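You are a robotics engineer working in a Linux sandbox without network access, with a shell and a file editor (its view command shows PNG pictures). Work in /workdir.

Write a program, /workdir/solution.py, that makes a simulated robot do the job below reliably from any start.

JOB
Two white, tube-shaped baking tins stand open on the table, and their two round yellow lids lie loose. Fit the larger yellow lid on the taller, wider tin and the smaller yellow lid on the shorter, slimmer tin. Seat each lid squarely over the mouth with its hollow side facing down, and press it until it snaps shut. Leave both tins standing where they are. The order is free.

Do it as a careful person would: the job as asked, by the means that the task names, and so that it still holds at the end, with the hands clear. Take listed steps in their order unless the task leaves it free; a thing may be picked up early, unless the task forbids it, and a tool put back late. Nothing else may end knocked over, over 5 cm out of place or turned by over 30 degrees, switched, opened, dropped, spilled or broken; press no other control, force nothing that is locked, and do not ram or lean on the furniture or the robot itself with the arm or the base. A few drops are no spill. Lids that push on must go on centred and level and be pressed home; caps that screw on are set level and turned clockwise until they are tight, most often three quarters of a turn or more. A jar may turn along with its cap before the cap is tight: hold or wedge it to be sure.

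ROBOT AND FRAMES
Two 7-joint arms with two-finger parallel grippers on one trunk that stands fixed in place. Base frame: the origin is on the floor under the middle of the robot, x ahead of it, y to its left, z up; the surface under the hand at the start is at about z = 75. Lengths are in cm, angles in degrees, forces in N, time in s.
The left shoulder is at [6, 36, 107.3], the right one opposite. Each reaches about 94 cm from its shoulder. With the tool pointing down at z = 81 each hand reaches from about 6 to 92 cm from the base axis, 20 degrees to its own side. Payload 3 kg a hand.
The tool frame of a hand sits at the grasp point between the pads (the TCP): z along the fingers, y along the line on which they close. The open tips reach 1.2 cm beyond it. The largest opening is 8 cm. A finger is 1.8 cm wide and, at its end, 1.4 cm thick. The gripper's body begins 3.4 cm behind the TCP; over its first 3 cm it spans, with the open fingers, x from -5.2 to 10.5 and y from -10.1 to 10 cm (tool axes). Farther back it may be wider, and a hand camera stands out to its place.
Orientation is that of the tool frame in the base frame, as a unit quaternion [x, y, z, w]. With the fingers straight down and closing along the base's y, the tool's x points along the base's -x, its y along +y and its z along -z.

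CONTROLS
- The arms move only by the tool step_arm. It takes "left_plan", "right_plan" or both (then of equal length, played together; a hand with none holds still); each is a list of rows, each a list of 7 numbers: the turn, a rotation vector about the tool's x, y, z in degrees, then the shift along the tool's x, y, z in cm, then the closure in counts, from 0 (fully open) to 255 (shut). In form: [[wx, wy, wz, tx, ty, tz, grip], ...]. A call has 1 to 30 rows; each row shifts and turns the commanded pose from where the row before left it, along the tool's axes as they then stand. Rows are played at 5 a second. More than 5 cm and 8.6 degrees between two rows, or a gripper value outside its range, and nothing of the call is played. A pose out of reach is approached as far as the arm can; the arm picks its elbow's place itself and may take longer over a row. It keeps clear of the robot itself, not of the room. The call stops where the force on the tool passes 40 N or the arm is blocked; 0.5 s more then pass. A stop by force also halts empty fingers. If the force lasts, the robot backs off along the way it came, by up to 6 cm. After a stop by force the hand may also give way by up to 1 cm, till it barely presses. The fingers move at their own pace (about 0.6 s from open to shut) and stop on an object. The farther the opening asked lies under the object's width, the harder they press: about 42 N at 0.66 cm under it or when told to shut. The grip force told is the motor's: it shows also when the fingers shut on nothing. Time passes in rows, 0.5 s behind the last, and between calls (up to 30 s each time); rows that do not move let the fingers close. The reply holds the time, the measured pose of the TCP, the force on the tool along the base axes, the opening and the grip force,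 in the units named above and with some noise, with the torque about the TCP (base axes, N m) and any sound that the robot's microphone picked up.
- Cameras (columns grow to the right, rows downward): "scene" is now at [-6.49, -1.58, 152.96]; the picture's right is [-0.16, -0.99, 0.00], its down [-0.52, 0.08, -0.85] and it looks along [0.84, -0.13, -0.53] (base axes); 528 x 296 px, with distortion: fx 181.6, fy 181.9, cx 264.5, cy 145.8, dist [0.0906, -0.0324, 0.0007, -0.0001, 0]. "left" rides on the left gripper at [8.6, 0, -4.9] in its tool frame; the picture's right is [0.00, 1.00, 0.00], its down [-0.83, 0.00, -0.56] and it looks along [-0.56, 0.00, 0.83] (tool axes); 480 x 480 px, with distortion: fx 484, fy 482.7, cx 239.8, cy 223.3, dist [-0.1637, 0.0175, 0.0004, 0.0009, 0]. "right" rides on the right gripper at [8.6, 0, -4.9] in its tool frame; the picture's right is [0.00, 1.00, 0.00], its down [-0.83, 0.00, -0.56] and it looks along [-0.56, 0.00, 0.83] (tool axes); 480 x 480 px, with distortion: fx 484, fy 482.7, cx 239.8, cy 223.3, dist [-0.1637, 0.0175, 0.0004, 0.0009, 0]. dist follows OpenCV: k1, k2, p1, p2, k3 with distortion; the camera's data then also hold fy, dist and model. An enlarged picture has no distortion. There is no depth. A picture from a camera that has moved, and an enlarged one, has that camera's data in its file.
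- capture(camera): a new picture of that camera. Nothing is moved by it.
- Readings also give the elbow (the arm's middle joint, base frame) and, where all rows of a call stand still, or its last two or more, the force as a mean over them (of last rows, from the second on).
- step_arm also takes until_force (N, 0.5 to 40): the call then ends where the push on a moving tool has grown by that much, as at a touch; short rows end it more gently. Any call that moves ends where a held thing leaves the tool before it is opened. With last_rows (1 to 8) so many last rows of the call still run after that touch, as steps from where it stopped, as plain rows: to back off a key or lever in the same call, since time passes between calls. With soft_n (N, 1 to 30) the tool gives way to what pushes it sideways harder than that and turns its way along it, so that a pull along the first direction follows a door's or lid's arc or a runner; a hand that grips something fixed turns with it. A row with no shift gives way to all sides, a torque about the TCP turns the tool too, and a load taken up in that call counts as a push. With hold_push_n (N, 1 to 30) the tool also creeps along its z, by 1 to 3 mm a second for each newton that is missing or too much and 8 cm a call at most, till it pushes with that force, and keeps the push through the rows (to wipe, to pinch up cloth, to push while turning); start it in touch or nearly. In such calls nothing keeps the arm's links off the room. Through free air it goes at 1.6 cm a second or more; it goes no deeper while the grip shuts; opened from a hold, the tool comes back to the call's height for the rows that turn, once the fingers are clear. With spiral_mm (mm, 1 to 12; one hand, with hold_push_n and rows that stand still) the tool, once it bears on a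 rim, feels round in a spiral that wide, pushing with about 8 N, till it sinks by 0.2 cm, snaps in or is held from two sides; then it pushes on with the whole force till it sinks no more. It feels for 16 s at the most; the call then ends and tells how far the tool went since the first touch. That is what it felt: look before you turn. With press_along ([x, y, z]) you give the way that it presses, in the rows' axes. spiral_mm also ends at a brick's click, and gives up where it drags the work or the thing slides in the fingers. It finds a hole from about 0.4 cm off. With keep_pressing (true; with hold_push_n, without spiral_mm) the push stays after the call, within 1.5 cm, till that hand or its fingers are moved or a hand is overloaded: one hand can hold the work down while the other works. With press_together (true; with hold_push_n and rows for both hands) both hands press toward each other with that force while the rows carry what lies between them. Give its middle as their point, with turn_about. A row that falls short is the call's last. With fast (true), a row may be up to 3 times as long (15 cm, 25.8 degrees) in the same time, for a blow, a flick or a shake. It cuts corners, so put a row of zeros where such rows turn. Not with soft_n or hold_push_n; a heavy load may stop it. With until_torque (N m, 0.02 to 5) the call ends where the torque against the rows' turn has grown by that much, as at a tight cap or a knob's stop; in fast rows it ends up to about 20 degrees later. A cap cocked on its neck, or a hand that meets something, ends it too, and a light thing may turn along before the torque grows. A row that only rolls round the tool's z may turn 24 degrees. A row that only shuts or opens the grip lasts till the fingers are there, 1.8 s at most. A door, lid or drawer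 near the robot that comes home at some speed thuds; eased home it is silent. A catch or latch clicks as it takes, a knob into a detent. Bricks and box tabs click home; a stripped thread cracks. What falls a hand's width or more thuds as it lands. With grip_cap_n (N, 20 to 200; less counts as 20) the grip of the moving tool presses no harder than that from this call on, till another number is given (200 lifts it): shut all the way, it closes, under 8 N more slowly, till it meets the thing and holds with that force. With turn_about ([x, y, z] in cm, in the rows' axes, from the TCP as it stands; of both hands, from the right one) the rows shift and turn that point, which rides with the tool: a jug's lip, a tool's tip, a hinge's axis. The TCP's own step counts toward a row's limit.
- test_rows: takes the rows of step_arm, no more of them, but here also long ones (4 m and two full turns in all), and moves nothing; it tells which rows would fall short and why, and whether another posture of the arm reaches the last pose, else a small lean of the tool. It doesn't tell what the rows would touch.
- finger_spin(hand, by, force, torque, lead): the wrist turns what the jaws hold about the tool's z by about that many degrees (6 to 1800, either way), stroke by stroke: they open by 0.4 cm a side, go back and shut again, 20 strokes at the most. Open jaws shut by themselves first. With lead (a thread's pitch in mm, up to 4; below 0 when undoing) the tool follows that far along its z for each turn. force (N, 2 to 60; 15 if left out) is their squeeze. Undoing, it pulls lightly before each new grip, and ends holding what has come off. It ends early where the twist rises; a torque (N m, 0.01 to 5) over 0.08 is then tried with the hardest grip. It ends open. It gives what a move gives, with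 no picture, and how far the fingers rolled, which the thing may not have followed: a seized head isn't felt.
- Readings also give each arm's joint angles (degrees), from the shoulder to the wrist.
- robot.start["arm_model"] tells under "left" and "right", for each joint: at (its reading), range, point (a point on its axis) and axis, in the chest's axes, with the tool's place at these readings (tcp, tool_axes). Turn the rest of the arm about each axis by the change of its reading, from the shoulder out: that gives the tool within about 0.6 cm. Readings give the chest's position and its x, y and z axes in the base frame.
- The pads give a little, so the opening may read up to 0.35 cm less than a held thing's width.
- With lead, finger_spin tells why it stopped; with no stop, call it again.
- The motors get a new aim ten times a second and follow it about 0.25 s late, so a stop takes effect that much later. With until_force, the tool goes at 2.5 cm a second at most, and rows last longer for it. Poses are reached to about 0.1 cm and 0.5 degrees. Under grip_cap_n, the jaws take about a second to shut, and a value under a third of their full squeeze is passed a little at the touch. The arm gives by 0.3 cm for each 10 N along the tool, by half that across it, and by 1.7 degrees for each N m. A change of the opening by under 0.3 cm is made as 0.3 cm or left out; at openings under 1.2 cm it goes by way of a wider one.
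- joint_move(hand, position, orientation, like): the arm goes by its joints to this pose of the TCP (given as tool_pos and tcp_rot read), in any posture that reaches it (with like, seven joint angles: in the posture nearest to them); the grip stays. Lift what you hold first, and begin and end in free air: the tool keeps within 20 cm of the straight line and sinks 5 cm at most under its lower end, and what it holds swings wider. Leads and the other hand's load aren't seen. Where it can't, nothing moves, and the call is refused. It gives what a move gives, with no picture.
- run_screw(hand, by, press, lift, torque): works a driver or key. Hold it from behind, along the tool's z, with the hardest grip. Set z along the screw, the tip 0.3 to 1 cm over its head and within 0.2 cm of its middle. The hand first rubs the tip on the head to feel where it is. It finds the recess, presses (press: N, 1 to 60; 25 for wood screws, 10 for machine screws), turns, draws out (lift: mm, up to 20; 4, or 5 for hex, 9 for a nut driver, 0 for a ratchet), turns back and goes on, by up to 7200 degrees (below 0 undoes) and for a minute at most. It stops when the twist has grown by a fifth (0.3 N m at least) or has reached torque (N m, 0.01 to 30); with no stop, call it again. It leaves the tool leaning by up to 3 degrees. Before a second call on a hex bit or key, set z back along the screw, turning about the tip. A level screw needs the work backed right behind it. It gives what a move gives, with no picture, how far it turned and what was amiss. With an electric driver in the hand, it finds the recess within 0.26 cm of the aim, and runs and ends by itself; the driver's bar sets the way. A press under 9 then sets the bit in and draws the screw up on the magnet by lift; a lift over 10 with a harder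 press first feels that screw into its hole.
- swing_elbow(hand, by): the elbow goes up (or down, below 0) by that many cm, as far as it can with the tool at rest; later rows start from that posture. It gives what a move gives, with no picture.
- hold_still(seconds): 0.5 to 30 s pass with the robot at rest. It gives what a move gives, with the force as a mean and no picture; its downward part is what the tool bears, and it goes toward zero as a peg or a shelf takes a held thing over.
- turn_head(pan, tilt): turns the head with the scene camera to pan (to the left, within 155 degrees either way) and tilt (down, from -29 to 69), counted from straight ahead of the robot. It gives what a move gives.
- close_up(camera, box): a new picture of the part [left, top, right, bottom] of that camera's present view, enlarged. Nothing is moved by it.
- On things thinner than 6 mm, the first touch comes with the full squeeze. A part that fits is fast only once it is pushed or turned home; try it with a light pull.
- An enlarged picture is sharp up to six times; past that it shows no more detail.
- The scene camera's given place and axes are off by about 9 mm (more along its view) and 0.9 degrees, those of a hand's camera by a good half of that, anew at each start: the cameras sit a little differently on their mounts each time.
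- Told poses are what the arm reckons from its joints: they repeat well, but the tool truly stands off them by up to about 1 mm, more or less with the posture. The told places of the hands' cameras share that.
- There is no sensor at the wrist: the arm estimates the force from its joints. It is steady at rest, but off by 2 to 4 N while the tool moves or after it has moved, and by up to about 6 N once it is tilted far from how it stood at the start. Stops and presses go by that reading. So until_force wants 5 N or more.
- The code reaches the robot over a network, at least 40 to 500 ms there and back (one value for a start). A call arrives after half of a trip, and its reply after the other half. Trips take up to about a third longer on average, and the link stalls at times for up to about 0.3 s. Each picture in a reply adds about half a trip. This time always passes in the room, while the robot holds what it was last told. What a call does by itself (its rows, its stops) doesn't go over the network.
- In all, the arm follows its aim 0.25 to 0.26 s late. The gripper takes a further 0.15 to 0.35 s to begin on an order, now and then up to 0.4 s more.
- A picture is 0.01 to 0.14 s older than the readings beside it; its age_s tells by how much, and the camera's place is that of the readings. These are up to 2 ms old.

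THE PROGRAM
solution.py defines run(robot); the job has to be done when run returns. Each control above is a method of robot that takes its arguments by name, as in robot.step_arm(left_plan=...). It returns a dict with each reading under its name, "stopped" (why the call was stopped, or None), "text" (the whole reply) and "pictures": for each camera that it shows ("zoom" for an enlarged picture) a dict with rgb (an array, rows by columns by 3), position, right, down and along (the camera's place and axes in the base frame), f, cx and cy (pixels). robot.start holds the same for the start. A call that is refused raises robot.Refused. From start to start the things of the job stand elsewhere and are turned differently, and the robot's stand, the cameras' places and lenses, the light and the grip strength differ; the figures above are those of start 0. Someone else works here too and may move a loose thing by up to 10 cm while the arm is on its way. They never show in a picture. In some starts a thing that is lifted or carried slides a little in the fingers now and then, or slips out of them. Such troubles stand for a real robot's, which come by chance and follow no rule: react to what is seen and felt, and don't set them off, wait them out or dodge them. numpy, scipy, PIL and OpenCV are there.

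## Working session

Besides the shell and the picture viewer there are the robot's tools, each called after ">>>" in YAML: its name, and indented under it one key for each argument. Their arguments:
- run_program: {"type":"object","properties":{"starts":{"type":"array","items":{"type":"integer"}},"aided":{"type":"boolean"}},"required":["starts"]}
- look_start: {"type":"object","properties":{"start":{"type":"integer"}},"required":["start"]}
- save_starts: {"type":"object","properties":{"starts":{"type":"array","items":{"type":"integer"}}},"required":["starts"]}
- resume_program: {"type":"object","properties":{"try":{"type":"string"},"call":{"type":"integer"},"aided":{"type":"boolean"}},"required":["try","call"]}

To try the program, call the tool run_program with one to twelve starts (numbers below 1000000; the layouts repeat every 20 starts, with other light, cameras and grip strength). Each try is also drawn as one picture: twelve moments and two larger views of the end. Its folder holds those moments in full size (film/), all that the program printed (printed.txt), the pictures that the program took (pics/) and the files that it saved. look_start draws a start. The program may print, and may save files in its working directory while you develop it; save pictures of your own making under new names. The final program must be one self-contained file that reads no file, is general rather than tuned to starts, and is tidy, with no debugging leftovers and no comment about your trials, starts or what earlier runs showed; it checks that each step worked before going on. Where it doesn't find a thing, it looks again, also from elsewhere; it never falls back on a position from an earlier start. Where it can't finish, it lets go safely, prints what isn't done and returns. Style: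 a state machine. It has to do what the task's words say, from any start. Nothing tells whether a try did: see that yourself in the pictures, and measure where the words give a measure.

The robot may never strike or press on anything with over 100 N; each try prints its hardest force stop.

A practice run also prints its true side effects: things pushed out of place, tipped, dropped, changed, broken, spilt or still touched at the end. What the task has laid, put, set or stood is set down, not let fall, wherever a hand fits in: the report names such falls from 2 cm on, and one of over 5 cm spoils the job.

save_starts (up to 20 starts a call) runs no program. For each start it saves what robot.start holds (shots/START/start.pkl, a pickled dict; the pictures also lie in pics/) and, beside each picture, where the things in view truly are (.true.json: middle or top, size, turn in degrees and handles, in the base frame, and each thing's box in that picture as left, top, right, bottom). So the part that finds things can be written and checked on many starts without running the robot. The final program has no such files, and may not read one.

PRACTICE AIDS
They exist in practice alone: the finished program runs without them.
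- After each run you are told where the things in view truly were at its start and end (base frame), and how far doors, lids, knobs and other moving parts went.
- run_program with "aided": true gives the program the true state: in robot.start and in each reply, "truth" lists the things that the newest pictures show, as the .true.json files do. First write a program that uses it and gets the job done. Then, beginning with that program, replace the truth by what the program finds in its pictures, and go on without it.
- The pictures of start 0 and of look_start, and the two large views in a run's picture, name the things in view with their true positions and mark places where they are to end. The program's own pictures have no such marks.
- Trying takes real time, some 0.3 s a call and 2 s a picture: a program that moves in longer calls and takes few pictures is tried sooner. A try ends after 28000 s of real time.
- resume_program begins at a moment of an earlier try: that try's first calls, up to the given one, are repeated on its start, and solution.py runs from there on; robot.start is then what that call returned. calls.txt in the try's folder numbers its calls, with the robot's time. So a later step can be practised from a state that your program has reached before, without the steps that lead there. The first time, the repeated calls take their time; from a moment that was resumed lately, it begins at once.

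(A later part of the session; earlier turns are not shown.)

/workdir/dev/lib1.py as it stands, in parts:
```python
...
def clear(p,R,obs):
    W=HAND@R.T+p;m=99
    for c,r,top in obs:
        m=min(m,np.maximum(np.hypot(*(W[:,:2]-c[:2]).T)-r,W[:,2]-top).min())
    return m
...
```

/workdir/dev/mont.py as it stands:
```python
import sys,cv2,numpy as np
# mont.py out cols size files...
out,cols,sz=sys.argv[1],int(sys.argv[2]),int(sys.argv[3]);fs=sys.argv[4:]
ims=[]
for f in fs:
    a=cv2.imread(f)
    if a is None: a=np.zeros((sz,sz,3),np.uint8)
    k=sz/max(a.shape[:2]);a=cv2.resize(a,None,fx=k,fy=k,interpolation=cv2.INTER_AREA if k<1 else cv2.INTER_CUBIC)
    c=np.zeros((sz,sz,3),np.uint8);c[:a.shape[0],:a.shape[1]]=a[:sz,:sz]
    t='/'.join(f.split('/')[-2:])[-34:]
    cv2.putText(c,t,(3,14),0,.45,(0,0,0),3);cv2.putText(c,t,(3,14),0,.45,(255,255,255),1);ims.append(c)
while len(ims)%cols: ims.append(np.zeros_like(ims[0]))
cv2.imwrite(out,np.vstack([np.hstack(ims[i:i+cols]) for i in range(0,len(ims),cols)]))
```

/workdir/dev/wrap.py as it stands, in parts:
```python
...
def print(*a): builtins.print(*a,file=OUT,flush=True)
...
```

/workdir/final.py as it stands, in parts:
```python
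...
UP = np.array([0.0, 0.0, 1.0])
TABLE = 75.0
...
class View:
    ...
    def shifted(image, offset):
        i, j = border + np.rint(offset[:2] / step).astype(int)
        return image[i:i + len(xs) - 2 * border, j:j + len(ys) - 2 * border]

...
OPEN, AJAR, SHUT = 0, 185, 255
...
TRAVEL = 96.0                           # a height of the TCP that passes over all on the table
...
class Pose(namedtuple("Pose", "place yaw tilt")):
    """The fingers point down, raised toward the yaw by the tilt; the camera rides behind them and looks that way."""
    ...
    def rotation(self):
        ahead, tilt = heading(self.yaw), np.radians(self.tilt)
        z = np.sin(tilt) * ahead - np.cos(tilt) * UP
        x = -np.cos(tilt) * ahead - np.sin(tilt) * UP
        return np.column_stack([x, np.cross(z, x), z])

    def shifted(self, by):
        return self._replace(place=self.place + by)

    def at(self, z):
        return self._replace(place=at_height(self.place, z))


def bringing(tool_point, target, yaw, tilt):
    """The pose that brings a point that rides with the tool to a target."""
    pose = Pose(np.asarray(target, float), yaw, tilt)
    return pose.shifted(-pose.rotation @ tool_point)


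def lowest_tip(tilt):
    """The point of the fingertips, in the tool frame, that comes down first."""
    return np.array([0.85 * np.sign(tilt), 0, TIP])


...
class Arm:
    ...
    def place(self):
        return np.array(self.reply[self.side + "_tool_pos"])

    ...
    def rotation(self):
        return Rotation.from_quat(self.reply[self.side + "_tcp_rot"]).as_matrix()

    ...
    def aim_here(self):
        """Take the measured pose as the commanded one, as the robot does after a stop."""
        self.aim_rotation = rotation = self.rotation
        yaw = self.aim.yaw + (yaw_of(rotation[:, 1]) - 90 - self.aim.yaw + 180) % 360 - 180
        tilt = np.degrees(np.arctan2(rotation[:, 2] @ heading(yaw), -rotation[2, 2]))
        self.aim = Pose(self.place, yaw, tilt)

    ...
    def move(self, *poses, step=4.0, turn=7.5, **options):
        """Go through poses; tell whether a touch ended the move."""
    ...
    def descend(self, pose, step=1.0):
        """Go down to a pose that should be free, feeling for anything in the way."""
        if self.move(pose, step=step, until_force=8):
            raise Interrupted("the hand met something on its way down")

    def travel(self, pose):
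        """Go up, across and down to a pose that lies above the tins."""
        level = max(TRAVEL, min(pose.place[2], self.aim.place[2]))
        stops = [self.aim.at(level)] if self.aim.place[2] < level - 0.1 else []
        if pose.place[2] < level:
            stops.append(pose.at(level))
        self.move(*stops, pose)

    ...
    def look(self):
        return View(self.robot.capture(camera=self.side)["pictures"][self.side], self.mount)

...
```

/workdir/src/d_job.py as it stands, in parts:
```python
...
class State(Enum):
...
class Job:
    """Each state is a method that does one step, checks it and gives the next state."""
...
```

```bash
cd /workdir && cat src/a_base.py src/c_arm.py
```

```text
"""Fit the two yellow lids on their tins and press them home.

The job is a state machine (class Job). Lengths are in cm, angles in degrees, places in the base frame.
A lid's pose is [x, y, z, lean about x, lean about y] of its middle.
"""
from collections import Counter, namedtuple
from dataclasses import dataclass
from enum import Enum, auto
from functools import partial
from itertools import islice, product

import cv2
import numpy as np
from scipy.ndimage import gaussian_filter1d
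from scipy.spatial.transform import Rotation

UP = np.array([0.0, 0.0, 1.0])
TABLE = 75.0
LID_HEIGHT = 1.8


@dataclass(frozen=True)
class Kind:
    """The measures of one tin and its lid."""
    name: str
    height: float       # of the tin
    radius: float       # of the tin's neck, outside
    mouth: float        # of the tin's neck, inside
    skirt: float        # radius of the lid as a camera sees it
    lid: float          # radius of the lid as a finger meets it

    @property
    def rim(self):
        return TABLE + self.height


LARGE = Kind("large", 12.6, 3.9, 3.763, 4.01, 4.3)
SMALL = Kind("small", 10.0, 3.0, 2.911, 3.157, 3.4)


# ---------------------------------------------------------------- geometry

def heading(yaw):
    return np.array([np.cos(np.radians(yaw)), np.sin(np.radians(yaw)), 0.0])


def yaw_of(vector):
    return np.degrees(np.arctan2(vector[1], vector[0]))


def at_height(point, z):
    return np.array([point[0], point[1], z])


def apart(a, b):
    """The distance between two places, seen from above."""
    return np.hypot(a[0] - b[0], a[1] - b[1])


def circle(centre, radius, count):
    angles = np.arange(count) * 2 * np.pi / count
    return centre + radius * np.column_stack([np.cos(angles), np.sin(angles), np.zeros(count)])


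def posed(points, pose):
    return Rotation.from_rotvec([pose[3], pose[4], 0], degrees=True).apply(points) + pose[:3]


def axis_of(pose):
    return posed(UP, pose) - pose[:3]


def lean_of(pose):
    return np.hypot(pose[3], pose[4])


def pose_from(centre, axis):
    hinge = np.cross(UP, axis)
    sine = np.linalg.norm(hinge)
    return np.r_[centre, hinge[:2] / max(sine, 1e-9) * np.degrees(np.arctan2(sine, axis[2]))]


def solve(residual, prior, spread, tolerance, start=None):
    """Least squares about a prior guess; residuals far beyond the tolerance count for little."""
    prior, spread = np.asarray(prior, float), np.asarray(spread, float)
    unit = np.eye(len(prior))
    u = np.zeros(len(prior)) if start is None else (start - prior) / spread
    for _ in range(12):
        r = residual(prior + u * spread)
        slope = np.column_stack([(residual(prior + (u + 1e-3 * e) * spread) - r) / 1e-3 for e in unit])
        weighted = slope.T / (1 + (r / tolerance) ** 2) / (2 * tolerance) ** 2
        step = np.linalg.solve(weighted @ slope + unit, weighted @ r + u)
        u -= step
        if np.abs(step * spread).max() < 2e-3:
            break
    return prior + u * spread, residual(prior + u * spread)


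# ---------------------------------------------------------------- moving

OPEN, AJAR, SHUT = 0, 185, 255
CAMERA = np.array([8.6, 0.0, -4.9])     # in the tool frame
TIP = 1.2                               # how far the fingers reach beyond the TCP
WRIST = 20.7                            # how far the wrist lies behind it
TRAVEL = 96.0                           # a height of the TCP that passes over all on the table


class Interrupted(Exception):
    """A move ended for another reason than a touch that was asked for."""


class Pose(namedtuple("Pose", "place yaw tilt")):
    """The fingers point down, raised toward the yaw by the tilt; the camera rides behind them and looks that way."""

    @property
    def rotation(self):
        ahead, tilt = heading(self.yaw), np.radians(self.tilt)
        z = np.sin(tilt) * ahead - np.cos(tilt) * UP
        x = -np.cos(tilt) * ahead - np.sin(tilt) * UP
        return np.column_stack([x, np.cross(z, x), z])

    def shifted(self, by):
        return self._replace(place=self.place + by)

    def at(self, z):
        return self._replace(place=at_height(self.place, z))


def bringing(tool_point, target, yaw, tilt):
    """The pose that brings a point that rides with the tool to a target."""
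    pose = Pose(np.asarray(target, float), yaw, tilt)
    return pose.shifted(-pose.rotation @ tool_point)


def lowest_tip(tilt):
    """The point of the fingertips, in the tool frame, that comes down first."""
    return np.array([0.85 * np.sign(tilt), 0, TIP])


def viewing(target, yaw, tilt, distance, angle=31.0):
    """The pose from which the hand's camera sees a target at an angle off the fingers' direction."""
    sight = np.array([-np.sin(np.radians(angle)), 0, np.cos(np.radians(angle))])
    return bringing(CAMERA + distance * sight, target, yaw, tilt)


def shell(*spans):
    """Points on the faces of a box."""
    grid = np.stack(np.meshgrid(*[np.linspace(a, b, int((b - a) / 1.2) + 2) for a, b in spans], indexing="ij"), -1)
    outer = np.ones(grid.shape[:3], bool)
    outer[1:-1, 1:-1, 1:-1] = False
    return grid[outer]


BODY = np.vstack([shell((-3.2, 3.2), (-10.2, 10.2), (-10, -3.4)), shell((-5.3, 5), (-5.5, 5.5), (-16, -5.5)),
                  shell((3, 10.6), (-3, 3), (-12, -3.4)), shell((-5, 5), (-5, 5), (-27, -16))])
FINGER = shell((-1.1, 1.1), (0, 2.6), (-3.4, TIP))
FOREARM = np.array([[back, aside, 0.3 * back - 6] for back in range(-4, 21, 2) for aside in range(-8, 9, 2)])
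Post = namedtuple("Post", "centre radius top")


def clearance(points, posts):
    """The least room between some points and some upright round things."""
    return min((np.maximum(np.linalg.norm(points[:, :2] - post.centre[:2], axis=1) - post.radius,
                           points[:, 2] - post.top).min() for post in posts), default=np.inf)


class Arm:
    def __init__(self, robot, side):
        self.robot, self.side = robot, side
        self.sign = 1 if side == "left" else -1
        self.shoulder = np.array(robot.start["chest position"]) + [6, 36 * self.sign, 0]
        self.mount = np.zeros(6)
        self.closure = OPEN
        self.snapped = False
        self.reply = robot.start
        self.aim = Pose(self.place, 0.0, 0.0)
        self.aim_here()

    @property
    def place(self):
        return np.array(self.reply[self.side + "_tool_pos"])

    @property
    def rotation(self):
        return Rotation.from_quat(self.reply[self.side + "_tcp_rot"]).as_matrix()

    @property
    def width(self):
        return self.reply[self.side + "_width"]

    @property
    def squeeze(self):
        return self.reply[self.side + "_grip_force"]

    @property
    def error(self):
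        """How far the hand stands off its aim."""
        return self.place - self.aim.place

    def bearing(self, point):
        return yaw_of(point[:2] - self.shoulder[:2])

    def reaches(self, pose):
        """Whether the wrist is within the length of upper arm and forearm, with a little to spare."""
        z = pose.rotation[:, 2]
        wrist = pose.place - WRIST * z - self.shoulder
        return np.hypot(wrist @ z, np.linalg.norm(wrist - (wrist @ z) * z) - 8.8) < 70.9

    def can_follow(self, poses):
        """Whether the joints allow these poses, one after the other."""
        reply = self.robot.test_rows(**{self.side + "_plan": self.rows(poses, 50.0, 25.0)})
        return "every row is in reach" in reply["text"]

    def turns(self, step):
        """How far the wrist lets the hand turn away from its bearing."""
        return [self.sign * turn for turn in range(-200, 111, step)]

    def hull(self, poses, opening):
        """Points on the hand and on the underside of the forearm in some poses."""
        finger, points = FINGER + [0, opening / 2, 0], []
        for pose in poses:
            wrist = pose.place - WRIST * pose.rotation[:, 2]
            back = -heading(self.bearing(wrist))
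            points += [np.vstack([BODY, finger, finger * [1, -1, 1]]) @ pose.rotation.T + pose.place,
                       FOREARM @ [back, np.cross(UP, back), UP] + wrist]
        return np.vstack(points)

    def aim_here(self):
        """Take the measured pose as the commanded one, as the robot does after a stop."""
        self.aim_rotation = rotation = self.rotation
        yaw = self.aim.yaw + (yaw_of(rotation[:, 1]) - 90 - self.aim.yaw + 180) % 360 - 180
        tilt = np.degrees(np.arctan2(rotation[:, 2] @ heading(yaw), -rotation[2, 2]))
        self.aim = Pose(self.place, yaw, tilt)

    def play(self, rows, **options):
        """Play rows; tell whether they ended at the touch that was asked for."""
        for first in range(0, len(rows), 30):
            self.reply = self.robot.step_arm(**{self.side + "_plan": rows[first:first + 30]}, **options)
            self.snapped |= any(line.startswith("heard") and "snap" in line for line in self.reply["text"].split("\n"))
            if self.reply["stopped"]:
                self.aim_here()
                if "as was asked" in self.reply["stopped"]:
                    return True
                raise Interrupted(self.reply["stopped"])
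        return False

    def rows(self, poses, step, turn):
        """The rows that lead from the aim through some poses in straight lines."""
        rows, place, rotation = [], self.aim.place, self.aim_rotation
        for start, goal in zip([self.aim, *poses], poses):
            angle = np.hypot(goal.yaw - start.yaw, goal.tilt - start.tilt)
            count = int(max(np.linalg.norm(goal.place - start.place) / step, angle / turn)) + 1
            for share in np.arange(1, count + 1) / count:
                pose = Pose(*(a + (b - a) * share for a, b in zip(start, goal)))
                twist = Rotation.from_matrix(rotation.T @ pose.rotation).as_rotvec(degrees=True)
                rows.append([*twist.tolist(), *(rotation.T @ (pose.place - place)).tolist(), self.closure])
                place, rotation = pose.place, pose.rotation
        return rows

    def move(self, *poses, step=4.0, turn=7.5, **options):
        """Go through poses; tell whether a touch ended the move."""
        rows = self.rows(poses, step, turn)
        self.aim, self.aim_rotation = poses[-1], poses[-1].rotation
        touched = self.play(rows, **options)
        if not touched and np.linalg.norm(self.error) > 2.0:
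            self.aim_here()
            raise Interrupted("the hand fell short of its aim")
        return touched

    def descend(self, pose, step=1.0):
        """Go down to a pose that should be free, feeling for anything in the way."""
        if self.move(pose, step=step, until_force=8):
            raise Interrupted("the hand met something on its way down")

    def travel(self, pose):
        """Go up, across and down to a pose that lies above the tins."""
        level = max(TRAVEL, min(pose.place[2], self.aim.place[2]))
        stops = [self.aim.at(level)] if self.aim.place[2] < level - 0.1 else []
        if pose.place[2] < level:
            stops.append(pose.at(level))
        self.move(*stops, pose)

    def grip(self, closure):
        self.closure = closure
        self.play([[0, 0, 0, 0, 0, 0, closure]] * 2)

    def park(self):
        """Stand aside, out of the head's view of the table."""
        pose = Pose(np.array([48, 52 * self.sign, 110.0]), 0.0, 0.0)
        if np.linalg.norm(pose.place - self.aim.place) > 1:
            self.travel(pose)

    def look(self):
        return View(self.robot.capture(camera=self.side)["pictures"][self.side], self.mount)

    def look_closely(self, target, radius):
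        """An enlarged picture of what lies within a radius of a target."""
        view = self.look()
        size = np.array(view.rgb.shape[1::-1]) - 1.0
        half = min(radius * view.scale(target), size.min() / 2)
        middle = np.clip(view.project(target), half, size - half)
        box = np.r_[middle - half, middle + half].tolist()
        return View(self.robot.close_up(camera=self.side, box=box)["pictures"]["zoom"], self.mount)
```

```bash
cd /workdir && cat src/b_vision.py
```

```text
# ---------------------------------------------------------------- seeing

class View:
    """A picture with its camera. The mount is the camera's shift and turn off its told place."""

    def __init__(self, picture, mount=(0.0,) * 6):
        self.rgb = picture["rgb"].astype(np.float32)
        self.told = np.array(picture["position"]), np.array([picture[k] for k in ("right", "down", "along")])
        self.lens = np.array([[picture["f"], 0, picture["cx"]],
                              [0, picture.get("fy", picture["f"]), picture["cy"]], [0, 0, 1.0]])
        self.distortion = np.array(picture.get("dist", np.zeros(5)), float)
        self.position, self.axes = self.placed(np.array(mount))

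    def placed(self, mount):
        position, axes = self.told
        return position + mount[:3] @ axes, Rotation.from_rotvec(mount[3:6], degrees=True).as_matrix().T @ axes

    def ideal(self, points):
        """Places in the picture of a lens of unit length without distortion."""
        local = (points - self.position) @ self.axes.T
        return local[..., :2] / np.maximum(local[..., 2:], 1e-3)

    def project(self, points):
        x, y = np.moveaxis(self.ideal(points), -1, 0)
        k1, k2, p1, p2, k3 = self.distortion
        r2 = np.minimum(x * x + y * y, 2.0)
        gain = 1 + r2 * (k1 + r2 * (k2 + r2 * k3))
        bent = np.stack([x * gain + 2 * p1 * x * y + p2 * (r2 + 2 * x * x),
                         y * gain + p1 * (r2 + 2 * y * y) + 2 * p2 * x * y], -1)
        return bent * np.diag(self.lens)[:2] + self.lens[:2, 2]

    def rays(self, pixels):
        """The lines of sight through pixels, in the camera's axes."""
        ideal = cv2.undistortPointsIter(np.array(pixels, float).reshape(-1, 1, 2), self.lens, self.distortion,
                                        None, None, (cv2.TERM_CRITERIA_COUNT, 20, 0))[:, 0]
        return np.column_stack([ideal, np.ones(len(ideal))])

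    def shows(self, pixels, margin=3):
        size = np.array(self.rgb.shape[1::-1])
        return ((pixels >= margin) & (pixels <= size - 1 - margin)).all(-1)

    def depth(self, point):
        return max((point - self.position) @ self.axes[2], 1.0)

    def scale(self, point):
        """Pixels per cm at a point."""
        return self.lens[0, 0] / self.depth(point)

    def yellowness(self):
        """From 0 for all that is no more yellow than the table's wood to 1 for a lid."""
        red, green, blue = np.moveaxis(cv2.GaussianBlur(self.rgb, (0, 0), 0.7), -1, 0)
        chroma = (green - blue) / (green + blue + 30)
        wood = chroma[(red > green) & (green > blue) & (chroma < 0.36)]
        return np.clip((chroma - np.float32(np.median(wood) if wood.size else 0.2) - 0.02) / 0.2, 0, 1)


def on_plane(position, axes, rays, z):
    directions = rays @ axes
    return position + directions * ((z - position[2]) / np.minimum(directions[:, 2], -1e-3))[:, None]


def sample(channel, pixels):
    grid = pixels.reshape(len(pixels), -1, 2).astype(np.float32)
    values = cv2.remap(channel, grid, None, cv2.INTER_LINEAR, borderMode=cv2.BORDER_REPLICATE)
    return values.reshape(pixels.shape[:-1] + channel.shape[2:])


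def trace_edges(channel, contour, reach, outermost=False):
    """Where a channel falls most steeply, going outward across a closed contour of pixels.

    Gives the pixels of those edges, the contour's normals and the steepness.
    """
    tangents = np.roll(contour, -1, 0) - np.roll(contour, 1, 0)
    tangents /= np.linalg.norm(tangents, axis=1)[:, None] + 1e-9
    normals = tangents[:, ::-1] * [1, -1]
    normals *= np.sign(((contour - contour.mean(0)) * normals).sum())
    reach = max(reach, 2.5)
    steps = np.arange(-np.ceil(reach) - 2, np.ceil(reach) + 2.1, 0.5)
    lines = contour[:, None] + steps[:, None] * normals[:, None]
    profiles = np.mean([sample(channel, lines + k * tangents[:, None]) for k in range(-2, 3)], axis=0)
    if outermost:
        profiles = np.maximum.accumulate(profiles[:, ::-1], axis=1)[:, ::-1]
    fall = -gaussian_filter1d(profiles, 1.7, order=1, axis=1)
    best = (fall * np.exp(-0.2 * (steps / reach) ** 2) * (np.abs(steps) <= reach)).argmax(1).clip(1, len(steps) - 2)
    before, peak, after = (fall[np.arange(len(best)), best + k] for k in (-1, 0, 1))
    offset = steps[best] + 0.5 * np.clip(0.5 * (before - after) / np.minimum(before - 2 * peak + after, -1e-9), -1, 1)
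    return contour + offset[:, None] * normals, normals, peak


def mouth_scores(view, centre, radius, span, step, clear=None):
    """For level places about a centre: how much a dark disc of this radius stands out there (1 at best)."""
    border = int((radius + 1) / step)
    xs, ys = (np.arange(-int(s / step) - border, int(s / step) + border + 1) * step for s in span)
    places = centre + np.stack(np.broadcast_arrays(xs[:, None], ys[None, :], 0.0), -1)
    pixels = view.project(places)
    light = cv2.GaussianBlur(sample(np.log(view.rgb.mean(2) + 15), pixels), (0, 0), 0.8)
    seen = view.shows(pixels) if clear is None else view.shows(pixels) & (sample(clear, pixels) > 0.5)

    def shifted(image, offset):
        i, j = border + np.rint(offset[:2] / step).astype(int)
        return image[i:i + len(xs) - 2 * border, j:j + len(ys) - 2 * border]

    total, count = 0.0, 0
    for direction in circle(0, 1, 32):
        outer, inner = direction * (radius + 0.1 + step), direction * (radius - 0.15 - 2 * step)
        both = shifted(seen, outer) & shifted(seen, inner)
        total = total + both * np.clip(2 * (shifted(light, outer) - shifted(light, inner)), -1, 1)
        count = count + both
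    return shifted(places, np.zeros(2)), total / np.maximum(count, 32 if clear is None else 12)


def label_score(view, kind, centre):
    """How much a tin standing here would have a white side under a darker mouth (1 at best)."""
    facing = yaw_of(view.position - centre)
    side = np.array([[at_height(centre + kind.radius * heading(facing + turn), z)
                      for z in np.linspace(TABLE + 1.5, kind.rim - 3, 8)] for turn in range(-45, 46, 9)])
    pixels = view.project(side)
    colours = sample(view.rgb, pixels)[view.shows(pixels)]
    if len(colours) < 10:
        return 0.0
    inside = sample(view.rgb, view.project(circle(centre, 0.6 * kind.mouth, 16))[None])[0]
    white = (np.ptp(colours, axis=1) < 0.3 * colours.max(1)) & (colours.mean(1) > 1.8 * np.median(inside.mean(1)))
    return white.mean()


def find_tins(view, kind, centre, span):
    """The places of open tins of a kind within a span (x, y) about a centre, each with a score."""
    places, scores = mouth_scores(view, at_height(centre, kind.rim), kind.mouth, span, 0.25)
    scores = cv2.GaussianBlur(scores, (0, 0), 1.0)
    peaks = (scores == cv2.dilate(scores, np.ones((17, 17)))) & (scores > 0.45)
    return [(score * min(1.0, 0.3 + label_score(view, kind, place)), place)
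            for score, place in zip(scores[peaks], places[peaks])]


Mouth = namedtuple("Mouth", "centre view rays")


def fit_mouth(view, kind, guess, span, scales=(1.0,), clear=None):
    """The inner edge of a tin's rim near a guess, or None. Only pixels that are marked clear are used."""
    trials = [(mouth_scores(view, guess, kind.mouth * s, (span, span), 0.1, clear), s) for s in scales]
    (places, scores), scale = max(trials, key=lambda trial: trial[0][1].max())
    if scores.max() < 0.45:
        return None
    shape = np.r_[places.reshape(-1, 3)[scores.argmax(), :2], kind.mouth * scale]
    darkness = -np.log(view.rgb[:, :, 2] + 15)
    for reach in (0.3, 0.15, 0.1):
        centre = at_height(shape, guess[2])
        contour = view.project(circle(centre, shape[2], 90))
        edges, _, steepness = trace_edges(darkness, contour, reach * view.scale(centre))
        seen = view.shows(contour)
        if clear is not None:
            seen &= sample(clear, contour[None])[0] > 0.5
        if seen.sum() < 20:
            return None
        rays = view.rays(edges[seen & (steepness >= 0.3 * np.median(steepness[seen]))])
        points = on_plane(view.position, view.axes, rays, guess[2])[:, :2]
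        shape, errors = solve(lambda s: np.linalg.norm(points - s[:2], axis=1) - s[2],
                              np.r_[shape[:2], kind.mouth * scale], [1, 1, 0.1 if len(scales) > 1 else 0.02], reach / 4)
    good = np.abs(errors) < 0.07
    return Mouth(at_height(shape, guess[2]), view, rays[good]) if good.sum() > 0.6 * seen.sum() else None


def calibrate(mouths, kind):
    """A hand camera's mount and a tin's place from several views of its mouth, with the worst view's misfit."""
    def errors(x):
        return [np.linalg.norm(on_plane(*m.view.placed(x[:6]), m.rays, x[8])[:, :2] - x[6:8], axis=1) - kind.mouth
                for m in mouths]

    x = prior = np.r_[np.zeros(6), mouths[0].centre[:2], kind.rim]
    for tolerance in (0.3, 0.025):
        x, _ = solve(lambda x: np.concatenate(errors(x)), prior, [0.3, 0.3, 0.55, 0.33, 0.33, 0.33, 5, 5, 0.04],
                     tolerance, x)
    return x[:6], at_height(x[6:8], kind.rim), max(np.median(np.abs(e)) for e in errors(x))


def lid_points(kind):
    """Points on a lid's bead and rounded shoulder, about its middle."""
    shoulder = [(kind.skirt - 0.2 + 0.2 * np.cos(a), LID_HEIGHT - 0.2 + 0.2 * np.sin(a)) for a in (0, 0.5, 1.0, 1.5)]
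    return np.vstack([circle((z - LID_HEIGHT / 2) * UP, r, 96) for r, z in [(kind.skirt + 0.075, 0.07)] + shoulder])


def outline(view, points, pose, count=90):
    """Evenly spaced points of a lid that form its outline in a view, in the lid's own frame."""
    ideal = view.ideal(posed(points, pose))
    hull = cv2.convexHull(ideal.astype(np.float32), returnPoints=False)[:, 0]
    hull = np.r_[hull, hull[0]]
    way = np.r_[0, np.cumsum(np.linalg.norm(np.diff(ideal[hull], axis=0), axis=1))]
    marks = np.linspace(0, way[-1], count, endpoint=False)
    return np.column_stack([np.interp(marks, way, coordinate) for coordinate in points[hull].T])


Lid = namedtuple("Lid", "kind pose support")


def fit_lid(view, yellow, kind, prior, spread, start=None, reaches=(0.4, 0.2, 0.1)):
    """A lid's pose from the edges of its outline; the support is the share of the outline that they bear out."""
    points = lid_points(kind)
    pose = prior if start is None else start
    for reach in reaches:
        model = outline(view, points, pose)
        contour, scale = view.project(posed(model, pose)), view.scale(pose[:3])
        edges, normals, steepness = trace_edges(yellow, contour, reach * scale, outermost=True)
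        seen = view.shows(contour)
        use = seen & (steepness > 0.03)
        if use.sum() < 12:
            return Lid(kind, pose, 0.0)
        model, edges, normals = model[use], edges[use], normals[use]
        pose, errors = solve(lambda p: ((view.project(posed(model, p)) - edges) * normals).sum(1) / scale,
                             prior, spread, max(reach / 3, 0.4 / scale), pose)
    return Lid(kind, pose, (np.abs(errors) < max(0.07, 1.0 / scale)).sum() / max(seen.sum(), 30))


def yellow_patches(view, yellow):
    """The border pixels of each patch that is as yellow as a lid, the largest first."""
    mask = cv2.morphologyEx((yellow > 0.55).astype(np.uint8), cv2.MORPH_CLOSE, np.ones((3, 3)))
    borders = [c[:, 0] for c in cv2.findContours(mask, cv2.RETR_EXTERNAL, cv2.CHAIN_APPROX_NONE)[0]]
    borders.sort(key=lambda border: -cv2.contourArea(cv2.convexHull(border)))
    return [border for border in borders[:6] if cv2.contourArea(cv2.convexHull(border)) > 80]


def fit_patch(view, yellow, kind, border, prior, spread):
    """A lid's pose from how far a yellow patch extends each way, refined on the edges."""
    ways = circle(0, 1, 24)[:, :2]
    extents = view.rays(border)[:, :2] @ ways.T
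    whole = view.shows(border[extents.argmax(0)], 2)
    points, depth, pose = lid_points(kind), view.depth(prior[:3]), prior
    for tolerance in (0.4, 0.12):
        pose, _ = solve(lambda p: ((view.ideal(posed(points, p)) @ ways.T).max(0) - extents.max(0))[whole] * depth,
                        prior, spread, tolerance, pose)
    return fit_lid(view, yellow, kind, prior, spread, pose)


def resting_poses(view, pixel, kind, tins):
    """How a lid at a pixel may rest: on the table or a tin, level or leaning, or on its edge.

    Each pose comes with the spread of its lean and with how much it is doubted.
    """
    def seen_at(z):
        return on_plane(view.position, view.axes, view.rays([pixel]), z)[0]

    centres = [seen_at(TABLE + LID_HEIGHT / 2)] + [seen_at(tin[2]) for tin in tins if apart(seen_at(tin[2]), tin) < 13]
    return ([(np.r_[centre, 0, 0], 0.5, 0.0) for centre in centres]
            + [(np.r_[centre, 0, 0], 12.0, 0.12) for centre in centres]
            + [(np.r_[seen_at(TABLE + kind.lid), 90 * heading(yaw)[:2]], 12.0, 0.2) for yaw in range(0, 180, 45)])


def find_lids(view, tins, slack):
    """The lids in a view, the surest first. The slack is how far off their height may seem."""
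    yellow, found = view.yellowness(), []
    for border in yellow_patches(view, yellow):
        middle, half_width = cv2.minEnclosingCircle(border.astype(np.float32))
        guesses = [(kind, *guess) for kind in (LARGE, SMALL) for guess in resting_poses(view, middle, kind, tins)]
        best = Lid(None, None, 0.3)
        for kind, prior, lean, doubt in sorted(guesses, key=lambda guess: guess[-1]):
            if 0.6 < half_width / view.scale(prior[:3]) / kind.skirt < 1.5 and best.support < 1 - doubt:
                lid = fit_patch(view, yellow, kind, border, prior, [3, 3, slack / 3, lean, lean])
                if abs(lid.pose[2] - prior[2]) < slack and lid.support - doubt > best.support:
                    best = lid._replace(support=lid.support - doubt)
        if best.kind is not None:
            found.append(best)
    return sorted(found, key=lambda lid: -lid.support)


class Ground:
    """Where a view shows the table bare, in cells of 1 cm. What some known posts hide counts as bare."""
    FIRST, COUNT = np.array([20, -80]), np.array([91, 161])

    def __init__(self, view, posts):
        hidden = np.zeros(view.rgb.shape[:2], np.float32)
        for post in posts:
            rings = np.vstack([circle(at_height(post.centre, z), post.radius + 1, 16) for z in (TABLE, post.top)])
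            cv2.fillConvexPoly(hidden, cv2.convexHull(view.project(rings).astype(np.int32)), 1)
        pixels = view.project(np.dstack([*(np.indices(self.COUNT).T + self.FIRST).T, np.full(self.COUNT, TABLE)]))
        red, green, blue = np.moveaxis(sample(cv2.GaussianBlur(view.rgb, (0, 0), 1), pixels), -1, 0)
        warm = (red > green - 5) & (red - blue > 0.08 * red)
        wood = (warm | (red > 250)) & (red > 0.6 * np.median(red[warm] if warm.any() else red))
        bare = (wood | (sample(hidden, pixels) > 0.5)) & view.shows(pixels)
        bare = cv2.morphologyEx(bare.astype(np.uint8), cv2.MORPH_CLOSE, np.ones((3, 3)))
        self.distances = cv2.distanceTransform(bare, cv2.DIST_L2, 5)
        self.things = (bare == 0) & np.logical_or.accumulate(self.distances > 2, axis=0)

    def cells(self, points):
        return tuple(np.clip(np.rint(points[..., :2] - self.FIRST).astype(int), 0, self.COUNT - 1).T)

    def room(self, place):
        """The distance to the nearest thing or edge of the table."""
        return self.distances[self.cells(place)]

    def clutter(self, points):
        """The share of points that are low over some thing."""
        return np.mean(self.things[self.cells(points)] & (points[:, 2] < TABLE + 12))
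```

```bash
cd /workdir && sed -n 320,372p src/d_job.py; cat dev/build.sh; cat dev/x5.py; cat dev/brief.sh; cat dev/show.sh
```

```text
        arm = self.arm
        tip = lowest_tip(tilt)
        pose = bringing(tip, self.lid_top - 0.8 * heading(yaw), yaw, tilt)
        arm.closure = 200
        arm.move(pose.shifted(1.0 * UP), step=1.0)
        touched = arm.move(pose.shifted(-1.0 * UP), step=0.2, until_force=5)
        top = (arm.place + arm.rotation @ tip)[2]
        arm.move(pose.shifted(1.0 * UP))
        return top if touched and top > self.lid[2] + 0.2 else None

    def take_by_crown(self, approach, hold):
        """The large lid is wider than the jaws, but its crown is not: they slide up to it and rest on its shoulder."""
        arm = self.arm
        arm.closure = OPEN
        arm.move(approach.shifted(1.2 * UP), step=0.5)
        arm.move(approach.shifted(0.2 * UP), step=0.4)
        hold = hold.shifted(-0.7 * arm.error[2] * UP)
        eased = hold.shifted(-0.3 * heading(hold.yaw))
        arm.move(hold.shifted(0.2 * UP), hold.shifted(0.2 * UP), eased.shifted(0.2 * UP), step=0.3)
        arm.move(eased.shifted(-0.15 * UP))
        arm.grip(16)
        arm.grip(16)

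    def take_by_skirt(self, hold):
        arm = self.arm
        arm.grip(OPEN)
        arm.move(hold.shifted(2.5 * UP))
        arm.descend(hold.shifted(-arm.error), step=0.5)
        arm.grip(60)
        arm.grip(60)

    def seating(self, yaw, lean, outside, height):
        """The pose that holds the lid at a lean, its near edge this far outside the rim and this high over it."""
        centre, axis = self.held
        backward = np.array([1.0, 0, 0]) - axis[0] * axis
        edge = centre + self.kind.radius * backward / np.linalg.norm(backward) - LID_HEIGHT / 2 * axis
        tilt = lean - np.degrees(np.arctan2(axis[0], -axis[2]))
        return bringing(edge, self.tin - (self.kind.radius + outside) * heading(yaw) + height * UP, yaw, tilt)

    def hook_way(self):
        """The yaw and the lid's lean for putting it on, or None."""
        arm, posts = self.arm, self.posts(own_tin=False)
        ways = product(range(-110, 111, 10), np.arange(HOOK_TILT, 30, 1.0))
        for turn, lean in sorted(ways, key=lambda way: abs(way[0]) + 4 * way[1]):
            yaw = arm.bearing(self.tin) + turn
            poses = [self.seating(yaw, lean, -0.3, height) for height in (HOVER, -1.3)]
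            if all(map(arm.reaches, poses)) and clearance(arm.hull(poses, 8.0), posts) > 0.5:
                return yaw, lean
        return None

    def see_held_lid(self, view):
        """The pose of the lid in the fingers, where it may have slid, or None."""
        arm, yellow = self.arm, view.yellowness()
cd /workdir; cat src/a_base.py src/b_vision.py src/c_arm.py src/d_job.py > final.py
if [ "$1" = final ]; then cp final.py solution.py; else cat final.py dev/wrap.py $1 > solution.py; fi
python3 -m py_compile solution.py; python3 -m pyflakes final.py 2>/dev/null; wc -l final.py
# staged mishaps: MODES[kind] is done to the lid once, the first time it is held
_carry=Job.carry
def carry(self):
    a,k=self.arm,self.kind;mode=MODES.pop(k.name,None)
    if mode is None: return _carry(self)
    rng=np.random.default_rng(int(abs(self.robot.start['left_tool_pos'][0])*1000)+int(k.height))
    c,_=self.held
    try:
        if mode=='invert':
            spot=self.spots(k.lid+11,1)[0][1]
            for turn,tilt in product((100,-100,-125),(-135,-120)):
                p=bringing(c,at_height(spot,101),a.bearing(spot)+a.sign*turn,tilt)
                if a.can_follow([p._replace(tilt=0),p]): break
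            a.move(a.aim.at(101),p._replace(tilt=0),p,step=4);a.grip(OPEN);a.grip(OPEN);a.move(p.shifted(-4*p.rotation[:,2]),p._replace(tilt=0).at(104))
        if mode in('near','lean'):
            for ang in rng.permutation(np.arange(0,360,20)):
                spot=self.tin+(k.lid+k.radius+.3)*heading(ang)
                if mode=='near' and self.ground.room(spot)<6: continue
                if mode=='lean' and self.ground.room(spot)<10: continue
                yaw=a.bearing(spot)+(ang+180-a.bearing(spot)+a.sign*45+180)%360-180-a.sign*45
                p=bringing(c,at_height(spot,80.5 if mode=='near' else 83),yaw,20 if mode=='near' else 38)
                if a.reaches(p) and a.can_follow([p.at(TRAVEL),p]): break
            print('angle',ang);a.move(a.aim.at(TRAVEL),p.at(TRAVEL));a.move(p,step=1,until_force=8);a.grip(OPEN);a.move(a.aim.shifted(-3*a.aim.rotation[:,2]))
        if mode=='faketin':
            self.tins[k]=self.tin+8*heading(a.bearing(self.tin)+rng.uniform(100,260));return _carry(self)
    except Interrupted as e: print('staging',e);a.aim_here();a.grip(OPEN)
    self.held=None;print('staged',mode,self.robot.notes);self.robot.notes.clear()
    return State.SURVEY
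Job.carry=carry
# only the unusual lines of a run
for d in /workdir/runs/$1_*; do echo "== $(basename $d)"; sed -e 's/stopped in row//' -e 's/; the comm.*//' -e 's/the held thing left the tool/LOST/' -e 's/ held \[[^]]*\] \[[^]]*\]//' $d/out.txt | grep -v -E "SURVEY>PLAN|MEASURE_TIN>PLAN|GRASP>CARRY|SEAT>RELEASE|RELEASE>INSPECT|INSPECT>CHOOSE|FINISH|PRESS>INSPECT snap|CARRY>SEAT|RECOVER>SURVEY|CARRY>None|NUDGE>INSPECT$|is pressed home${3:+|$3}" | cut -c1-${2:-130}; done
for d in /workdir/runs/$1_*; do echo "== $(basename $d)"; sed -e 's/the force on the tool changed by as much as was asked; the.*/force/' -e 's/stopped in row//' -e 's/; the commanded.*//' -e 's/the held thing left the tool/LOST/' $d/out.txt | cut -c1-${2:-130}; done
```

```bash
cd /workdir && ls runs/040* | head -30; bash dev/show.sh 040_start108 150 2>/dev/null | head -90
```

```text
runs/040_start101:
00SURVEY.png
01SURVEY.png
02MEASURE_TIN.png
03MEASURE_TIN.png
04MEASURE_TIN.png
05MEASURE_TIN.png
06MEASURE_TIN.png
07MEASURE_TIN.png
08MEASURE_TIN.png
09MEASURE_LID.png
10GRASP.png
11SURVEY.png
12SURVEY.png
13MEASURE_LID.png
14SURVEY.png
15SURVEY.png
16MEASURE_LID.png
17GRASP.png
18SURVEY.png
19SURVEY.png
20SEARCH.png
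21MEASURE_LID.png
22SURVEY.png
23SURVEY.png
24SEARCH.png
25MEASURE_LID.png
26GRASP.png
27CARRY.png
28RELEASE.png
== 040_start108_*
```

```bash
cd /workdir && cat dev/wrap.py; cut -c1-170 runs/040_start108/out.txt | head -30; ls runs/040_start108 | head -60
```

```text
# ======== dev wrapper
import builtins,pickle,traceback
OUT=open('out.txt','w')
def print(*a): builtins.print(*a,file=OUT,flush=True)
np.set_printoptions(precision=2,suppress=True,linewidth=170)
def _things(T):
    out={}
    if not T: return out
    if isinstance(T,dict):
        L=[]
        for v in T.values():
            if isinstance(v,list): L+=v
            elif isinstance(v,dict): L+=v.get('things',[])
        T=L
    for t in T:
        if 'size' not in t: continue
        if t['name']=='cocoa tin': out['T']=t
        if 'powder tin' in t['name']: out['t']=t
        if t['name']=='lid' and max(t['size'])>8.3: out['L']=t
        if t['name']=='lid' and 6.6<max(t['size'])<7.1: out['l']=t
    return out
class Spy:
    def __init__(s,robot):
        s.r=robot;s.start=robot.start;s.Refused=robot.Refused;s.log=[];s.state='';s.n=0;s.T={};s.notes=[];s.last=robot.start
    def __getattr__(s,name):
        def call(**k):
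            r=getattr(s.r,name)(**k);s.n+=1
            if 'left_tool_pos' in r: s.last=r
            if name=='test_rows': s.notes+=[] if 'every row' in r['text'] else ['x']
            if name in('capture','close_up'):
                s.T.update(_things(r.get('truth')))
                s.log.append(dict(tag=f'{len(s.log):02d}{s.state}',cam=k['camera'],pic=list(r['pictures'].values())[-1] if name=='close_up' else r['pictures'][k['camera']],truth=r.get('truth'),state={a:b for a,b in s.last.items() if a not in('pictures','truth','text')}))
            for l in r['text'].split('\n'):
                if l.startswith('heard'): s.notes.append(l[7:30])
            if r.get('stopped'): s.notes.append('touch' if 'asked' in r['stopped'] else r['stopped'][17:70])
            return r
        return call
def _wrap(st):
    f=getattr(Job,st.name.lower(),None)
    if f is None: return
    def g(self):
        sp=self.robot;sp.state=st.name;n0=sp.n;nxt=None
        try:
            nxt=f(self);return nxt
        finally:
            k=self.kind;a=self.arm;tk,lk=('T','L') if k is LARGE else ('t','l');x=''
            if st.name in('SURVEY','SEARCH','MEASURE_TIN','CARRY','FOLLOW_TIN') and k in self.tins:
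                x+=f' tin {self.tin[:2]}'+(f' e{self.tin[:2]-sp.T[tk]["centre"][:2]}' if tk in sp.T else '')
            if st.name in('SURVEY','SEARCH','MEASURE_LID','GRASP','INSPECT','STAND_UP') and self.lid is not None:
                x+=f' lid {self.lid[:3]} {lean_of(self.lid):.0f}'+(f' e{self.lid[:3]-sp.T[lk]["centre"]} {sp.T[lk]["tilt"]}' if lk in sp.T and st.name!='SURVEY' else '')
            if st.name in('GRASP','CARRY','PINCH') and self.held is not None:
                x+=f' held {self.held[0]} {np.degrees(self.held[1][:2]).round(1)} w{a.width} g{a.squeeze} y{a.aim.yaw:.0f} t{a.aim.tilt:.0f}'
                if st.name=='CARRY' and lk in sp.T: x+=f' e{a.rotation.T@(a.place+a.rotation@self.held[0]-sp.T[lk]["centre"])} {sp.T[lk]["tilt"]}'
            if st.name=='DRAG': x+=f' from {self.lid[:2]} to {a.aim.place[:2]} y{a.aim.yaw:.0f} t{a.aim.tilt:.0f}'
            if st.name not in('CHOOSE','PLAN'): print(f'{n0}/{len(sp.log)} {tk}{a.side[0]} {st.name}>{nxt and nxt.name}{x}',*sp.notes)
            sp.notes.clear()
    setattr(Job,st.name.lower(),g)
for _s in State: _wrap(_s)
def run(robot):
    sp=Spy(robot)
    try: Job(sp).run()
    except Exception: print(traceback.format_exc())
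    print('time',sp.last['time'])
    pickle.dump(sp.log,open('log.pkl','wb'))
    for e in sp.log: cv2.imwrite(e['tag']+'.png',e['pic']['rgb'][:,:,::-1])
0/2 Tr SURVEY>PLAN tin [68.   -2.25] e[ 4.1  -0.05] lid [68.28 16.47 76.17] 0
5/9 Tl MEASURE_TIN>PLAN tin [63.9  -2.28] e[ 0.   -0.08]
16/10 Tl MEASURE_LID>GRASP lid [64.9  15.96 76.13] 0 e[-0.1  -0.04  0.23] 0
18/11 Tl GRASP>CARRY lid [64.98 15.93 75.94] 0 e[-0.02 -0.07  0.04] 0 held [-1.35  0.01  1.81] [-0.5 -0. ] w7.74 g17.6 y-19 t0 touch
angle 240
staged near []
36/13 Tr SURVEY>PLAN tin [68.   -2.25] e[ 4.1  -0.05] lid [63.08 -9.75 76.76] 0
40/20 Tr MEASURE_TIN>PLAN tin [64.02 -2.25] e[ 0.12 -0.05]
51/23 Tr MEASURE_LID>GRASP lid [59.99 -9.66 77.1 ] 11 e[0.09 0.04 0.1 ] 15
57/23 Tr GRASP>DRAG lid [59.99 -9.66 77.1 ] 11 e[0.09 0.04 0.1 ] 15
57/23 Tr DRAG>GIVE_UP from [59.99 -9.66] to [57.35 -7.04] y-25 t0
Giving up on the large lid.
57/23 Tr GIVE_UP>CHOOSE
57/25 tr SURVEY>SEARCH tin [ 65.75 -29.25] e[ 3.85 -0.95]
61/33 tl SEARCH>PLAN tin [ 61.75 -28.5 ] e[-0.15 -0.2 ] lid [57.72 -4.97 86.13] 0 e[-5.28  7.13 10.23] 0
79/35 tr INSPECT>SURVEY
82/37 tr SURVEY>SEARCH tin [ 65.75 -29.25] e[ 3.85 -0.95]
86/45 tl SEARCH>PLAN tin [ 61.75 -28.5 ] e[-0.15 -0.2 ] lid [57.72 -4.99 86.2 ] 0 e[-5.28  7.11 10.3 ] 0
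104/47 tr INSPECT>SURVEY
107/49 tr SURVEY>SEARCH tin [ 65.75 -29.25] e[ 3.85 -0.95]
111/57 tl SEARCH>PLAN tin [ 65.75 -29.25] e[ 3.85 -0.95] lid [57.74 -5.01 86.11] 0 e[-5.26  7.09 10.21] 0
129/59 tr INSPECT>SURVEY
132/61 tr SURVEY>SEARCH tin [ 65.75 -29.25] e[ 3.85 -0.95]
136/69 tl SEARCH>PLAN tin [ 61.75 -28.5 ] e[-0.15 -0.2 ] lid [57.75 -4.92 86.22] 0 e[-5.25  7.18 10.32] 0
154/71 tr INSPECT>SURVEY
157/73 tr SURVEY>SEARCH tin [ 65.75 -29.25] e[ 3.85 -0.95]
161/81 tl SEARCH>PLAN tin [ 61.75 -28.5 ] e[-0.15 -0.2 ] lid [57.7  -4.83 86.44] 0 e[-5.3   7.27 10.54] 0
179/83 tr INSPECT>SURVEY
182/85 tr SURVEY>SEARCH tin [ 65.75 -29.25] e[ 3.85 -0.95]
186/93 tl SEARCH>PLAN tin [ 61.75 -28.5 ] e[-0.15 -0.2 ] lid [57.74 -4.94 86.23] 0 e[-5.26  7.16 10.33] 0
00SURVEY.png
01SURVEY.png
02MEASURE_TIN.png
03MEASURE_TIN.png
04MEASURE_TIN.png
05MEASURE_TIN.png
06MEASURE_TIN.png
07MEASURE_TIN.png
08MEASURE_TIN.png
09MEASURE_LID.png
100SEARCH.png
101SEARCH.png
102SEARCH.png
103SEARCH.png
104SEARCH.png
105INSPECT.png
106INSPECT.png
107SURVEY.png
108SURVEY.png
109SEARCH.png
10GRASP.png
110SEARCH.png
111SEARCH.png
112SEARCH.png
113SEARCH.png
114SEARCH.png
115SEARCH.png
116SEARCH.png
117SEARCH.png
118INSPECT.png
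119INSPECT.png
11SURVEY.png
120SURVEY.png
121SURVEY.png
122SEARCH.png
123SEARCH.png
124SEARCH.png
125SEARCH.png
126SEARCH.png
127SEARCH.png
128SEARCH.png
129SEARCH.png
12SURVEY.png
130SEARCH.png
131INSPECT.png
132INSPECT.png
133SURVEY.png
134SURVEY.png
135SEARCH.png
136SEARCH.png
137SEARCH.png
138SEARCH.png
139SEARCH.png
13MEASURE_TIN.png
140SEARCH.png
141SEARCH.png
142SEARCH.png
143INSPECT.png
144INSPECT.png
145SURVEY.png
```

```bash
cd /workdir && python3 dev/mont.py /tmp/m.png 3 480 runs/040_start108/{12SURVEY,20MEASURE_LID,21MEASURE_LID,22MEASURE_LID,24SURVEY,32SEARCH}.png; ls runs/040_start108 | grep -E '^[23][0-9][A-Z]'
```

```text
20MEASURE_LID.png
21MEASURE_LID.png
22MEASURE_LID.png
23SURVEY.png
24SURVEY.png
25SEARCH.png
26SEARCH.png
27SEARCH.png
28SEARCH.png
29SEARCH.png
30SEARCH.png
31SEARCH.png
32SEARCH.png
33INSPECT.png
34INSPECT.png
35SURVEY.png
36SURVEY.png
37SEARCH.png
38SEARCH.png
39SEARCH.png
```

View /tmp/m.png

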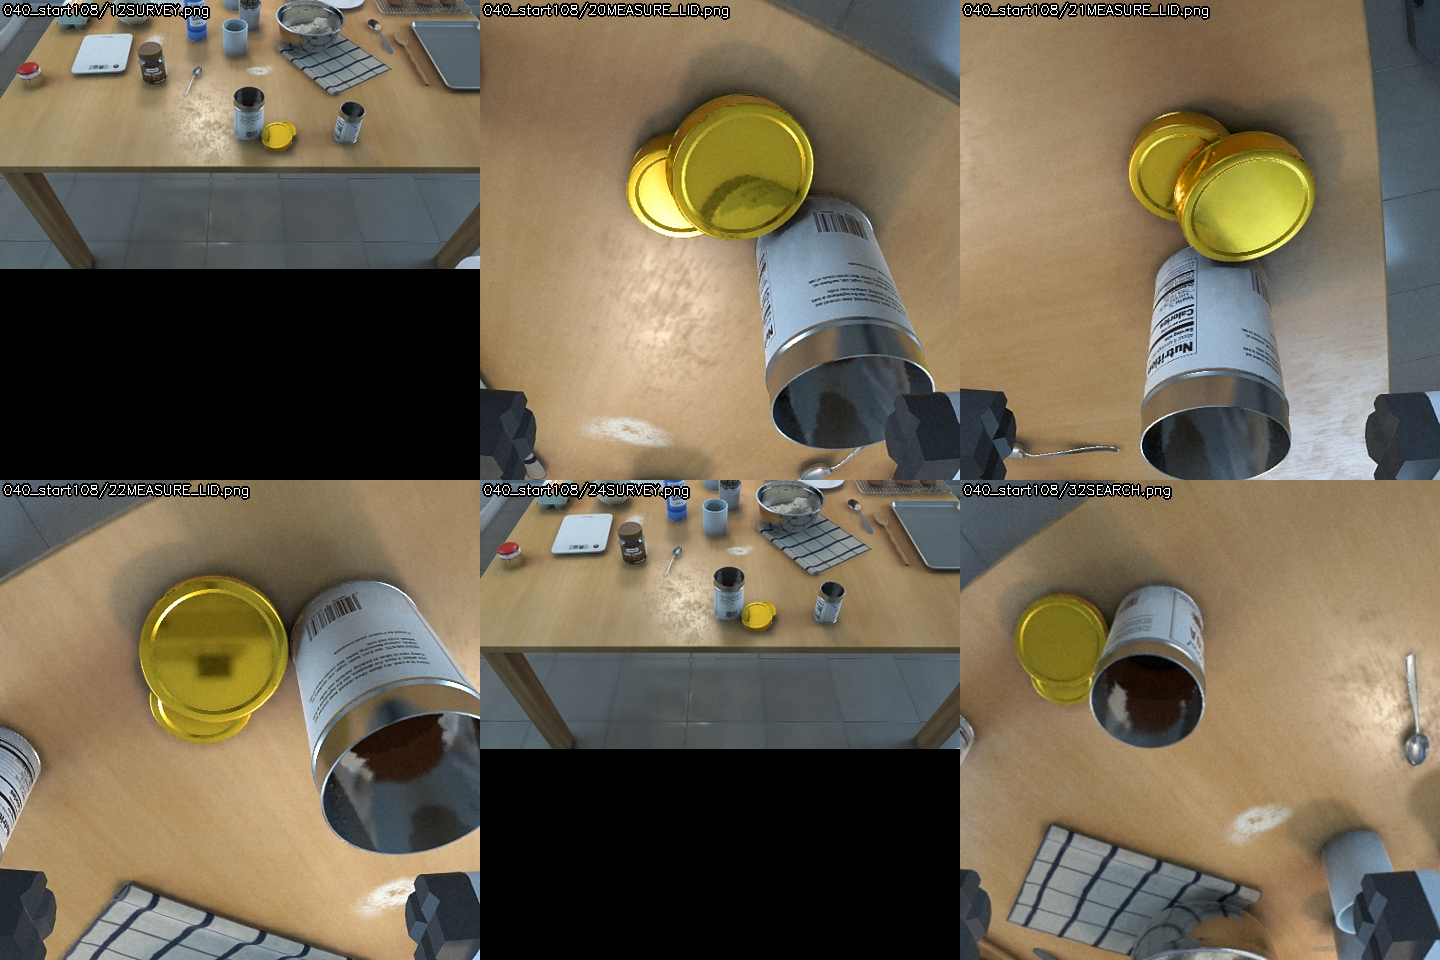

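```bash
cd /workdir && cat > dev/x6.py <<'EOF'
# drag experiment
def grasp(self):
    a=self.arm;sp=self.robot
    def truth():
        a.travel(a.aim.at(100)); a.look(); return np.array(sp.T['L']['centre']), sp.T['L']['tilt']
    a.closure=SHUT
    c=self.lid[:3].copy();c[2]=TABLE
    for i,(mode,val,tilt) in enumerate([('d',.2,0),('d',.7,0),('h',8,0),('h',14,0),('d',.7,15),('h',8,15),('s',0,0),('s',90,0)]):
        way=np.array([0,6.0*(1 if i%2==0 else -1),0])
        yaw=0 if mode!='s' else val
        if mode=='s':
            p=Pose(c-way/6*7+1.6*UP,yaw,0)
            a.travel(p.at(TRAVEL));a.descend(p);a.move(p.shifted(way/6*(7-5.4)+way),step=.6,until_force=12)
        else:
            p=bringing(lowest_tip(tilt),c+way/6*1.3+.4*UP,yaw,tilt)
            a.travel(p.at(TRAVEL));a.descend(p.shifted(3.5*UP));a.move(p,step=.3,until_force=6)
            f0=a.reply[a.side+'_force'];z0=a.place[2]
            if mode=='d':
                q=a.aim.shifted(-val*UP);a.move(q,q.shifted(way),step=.6,until_force=30)
            else:
                a.move(a.aim.shifted(way),step=.6,hold_push_n=val,press_along=(a.rotation.T@-UP).tolist())
            print('  f',f0,a.reply[a.side+'_force'],'z',z0,a.place[2])
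            a.aim_here()
        a.move(a.aim.shifted(3*UP),step=1)
        c2,t=truth();c2[2]=TABLE
        print(mode,val,tilt,'moved',(c2-c)[:2],'asked',way[:2],t,sp.notes);sp.notes.clear();c=c2
    return State.DONE
Job.grasp=grasp
EOF
bash dev/build.sh dev/x6.py
```

```text
1271 final.py
```

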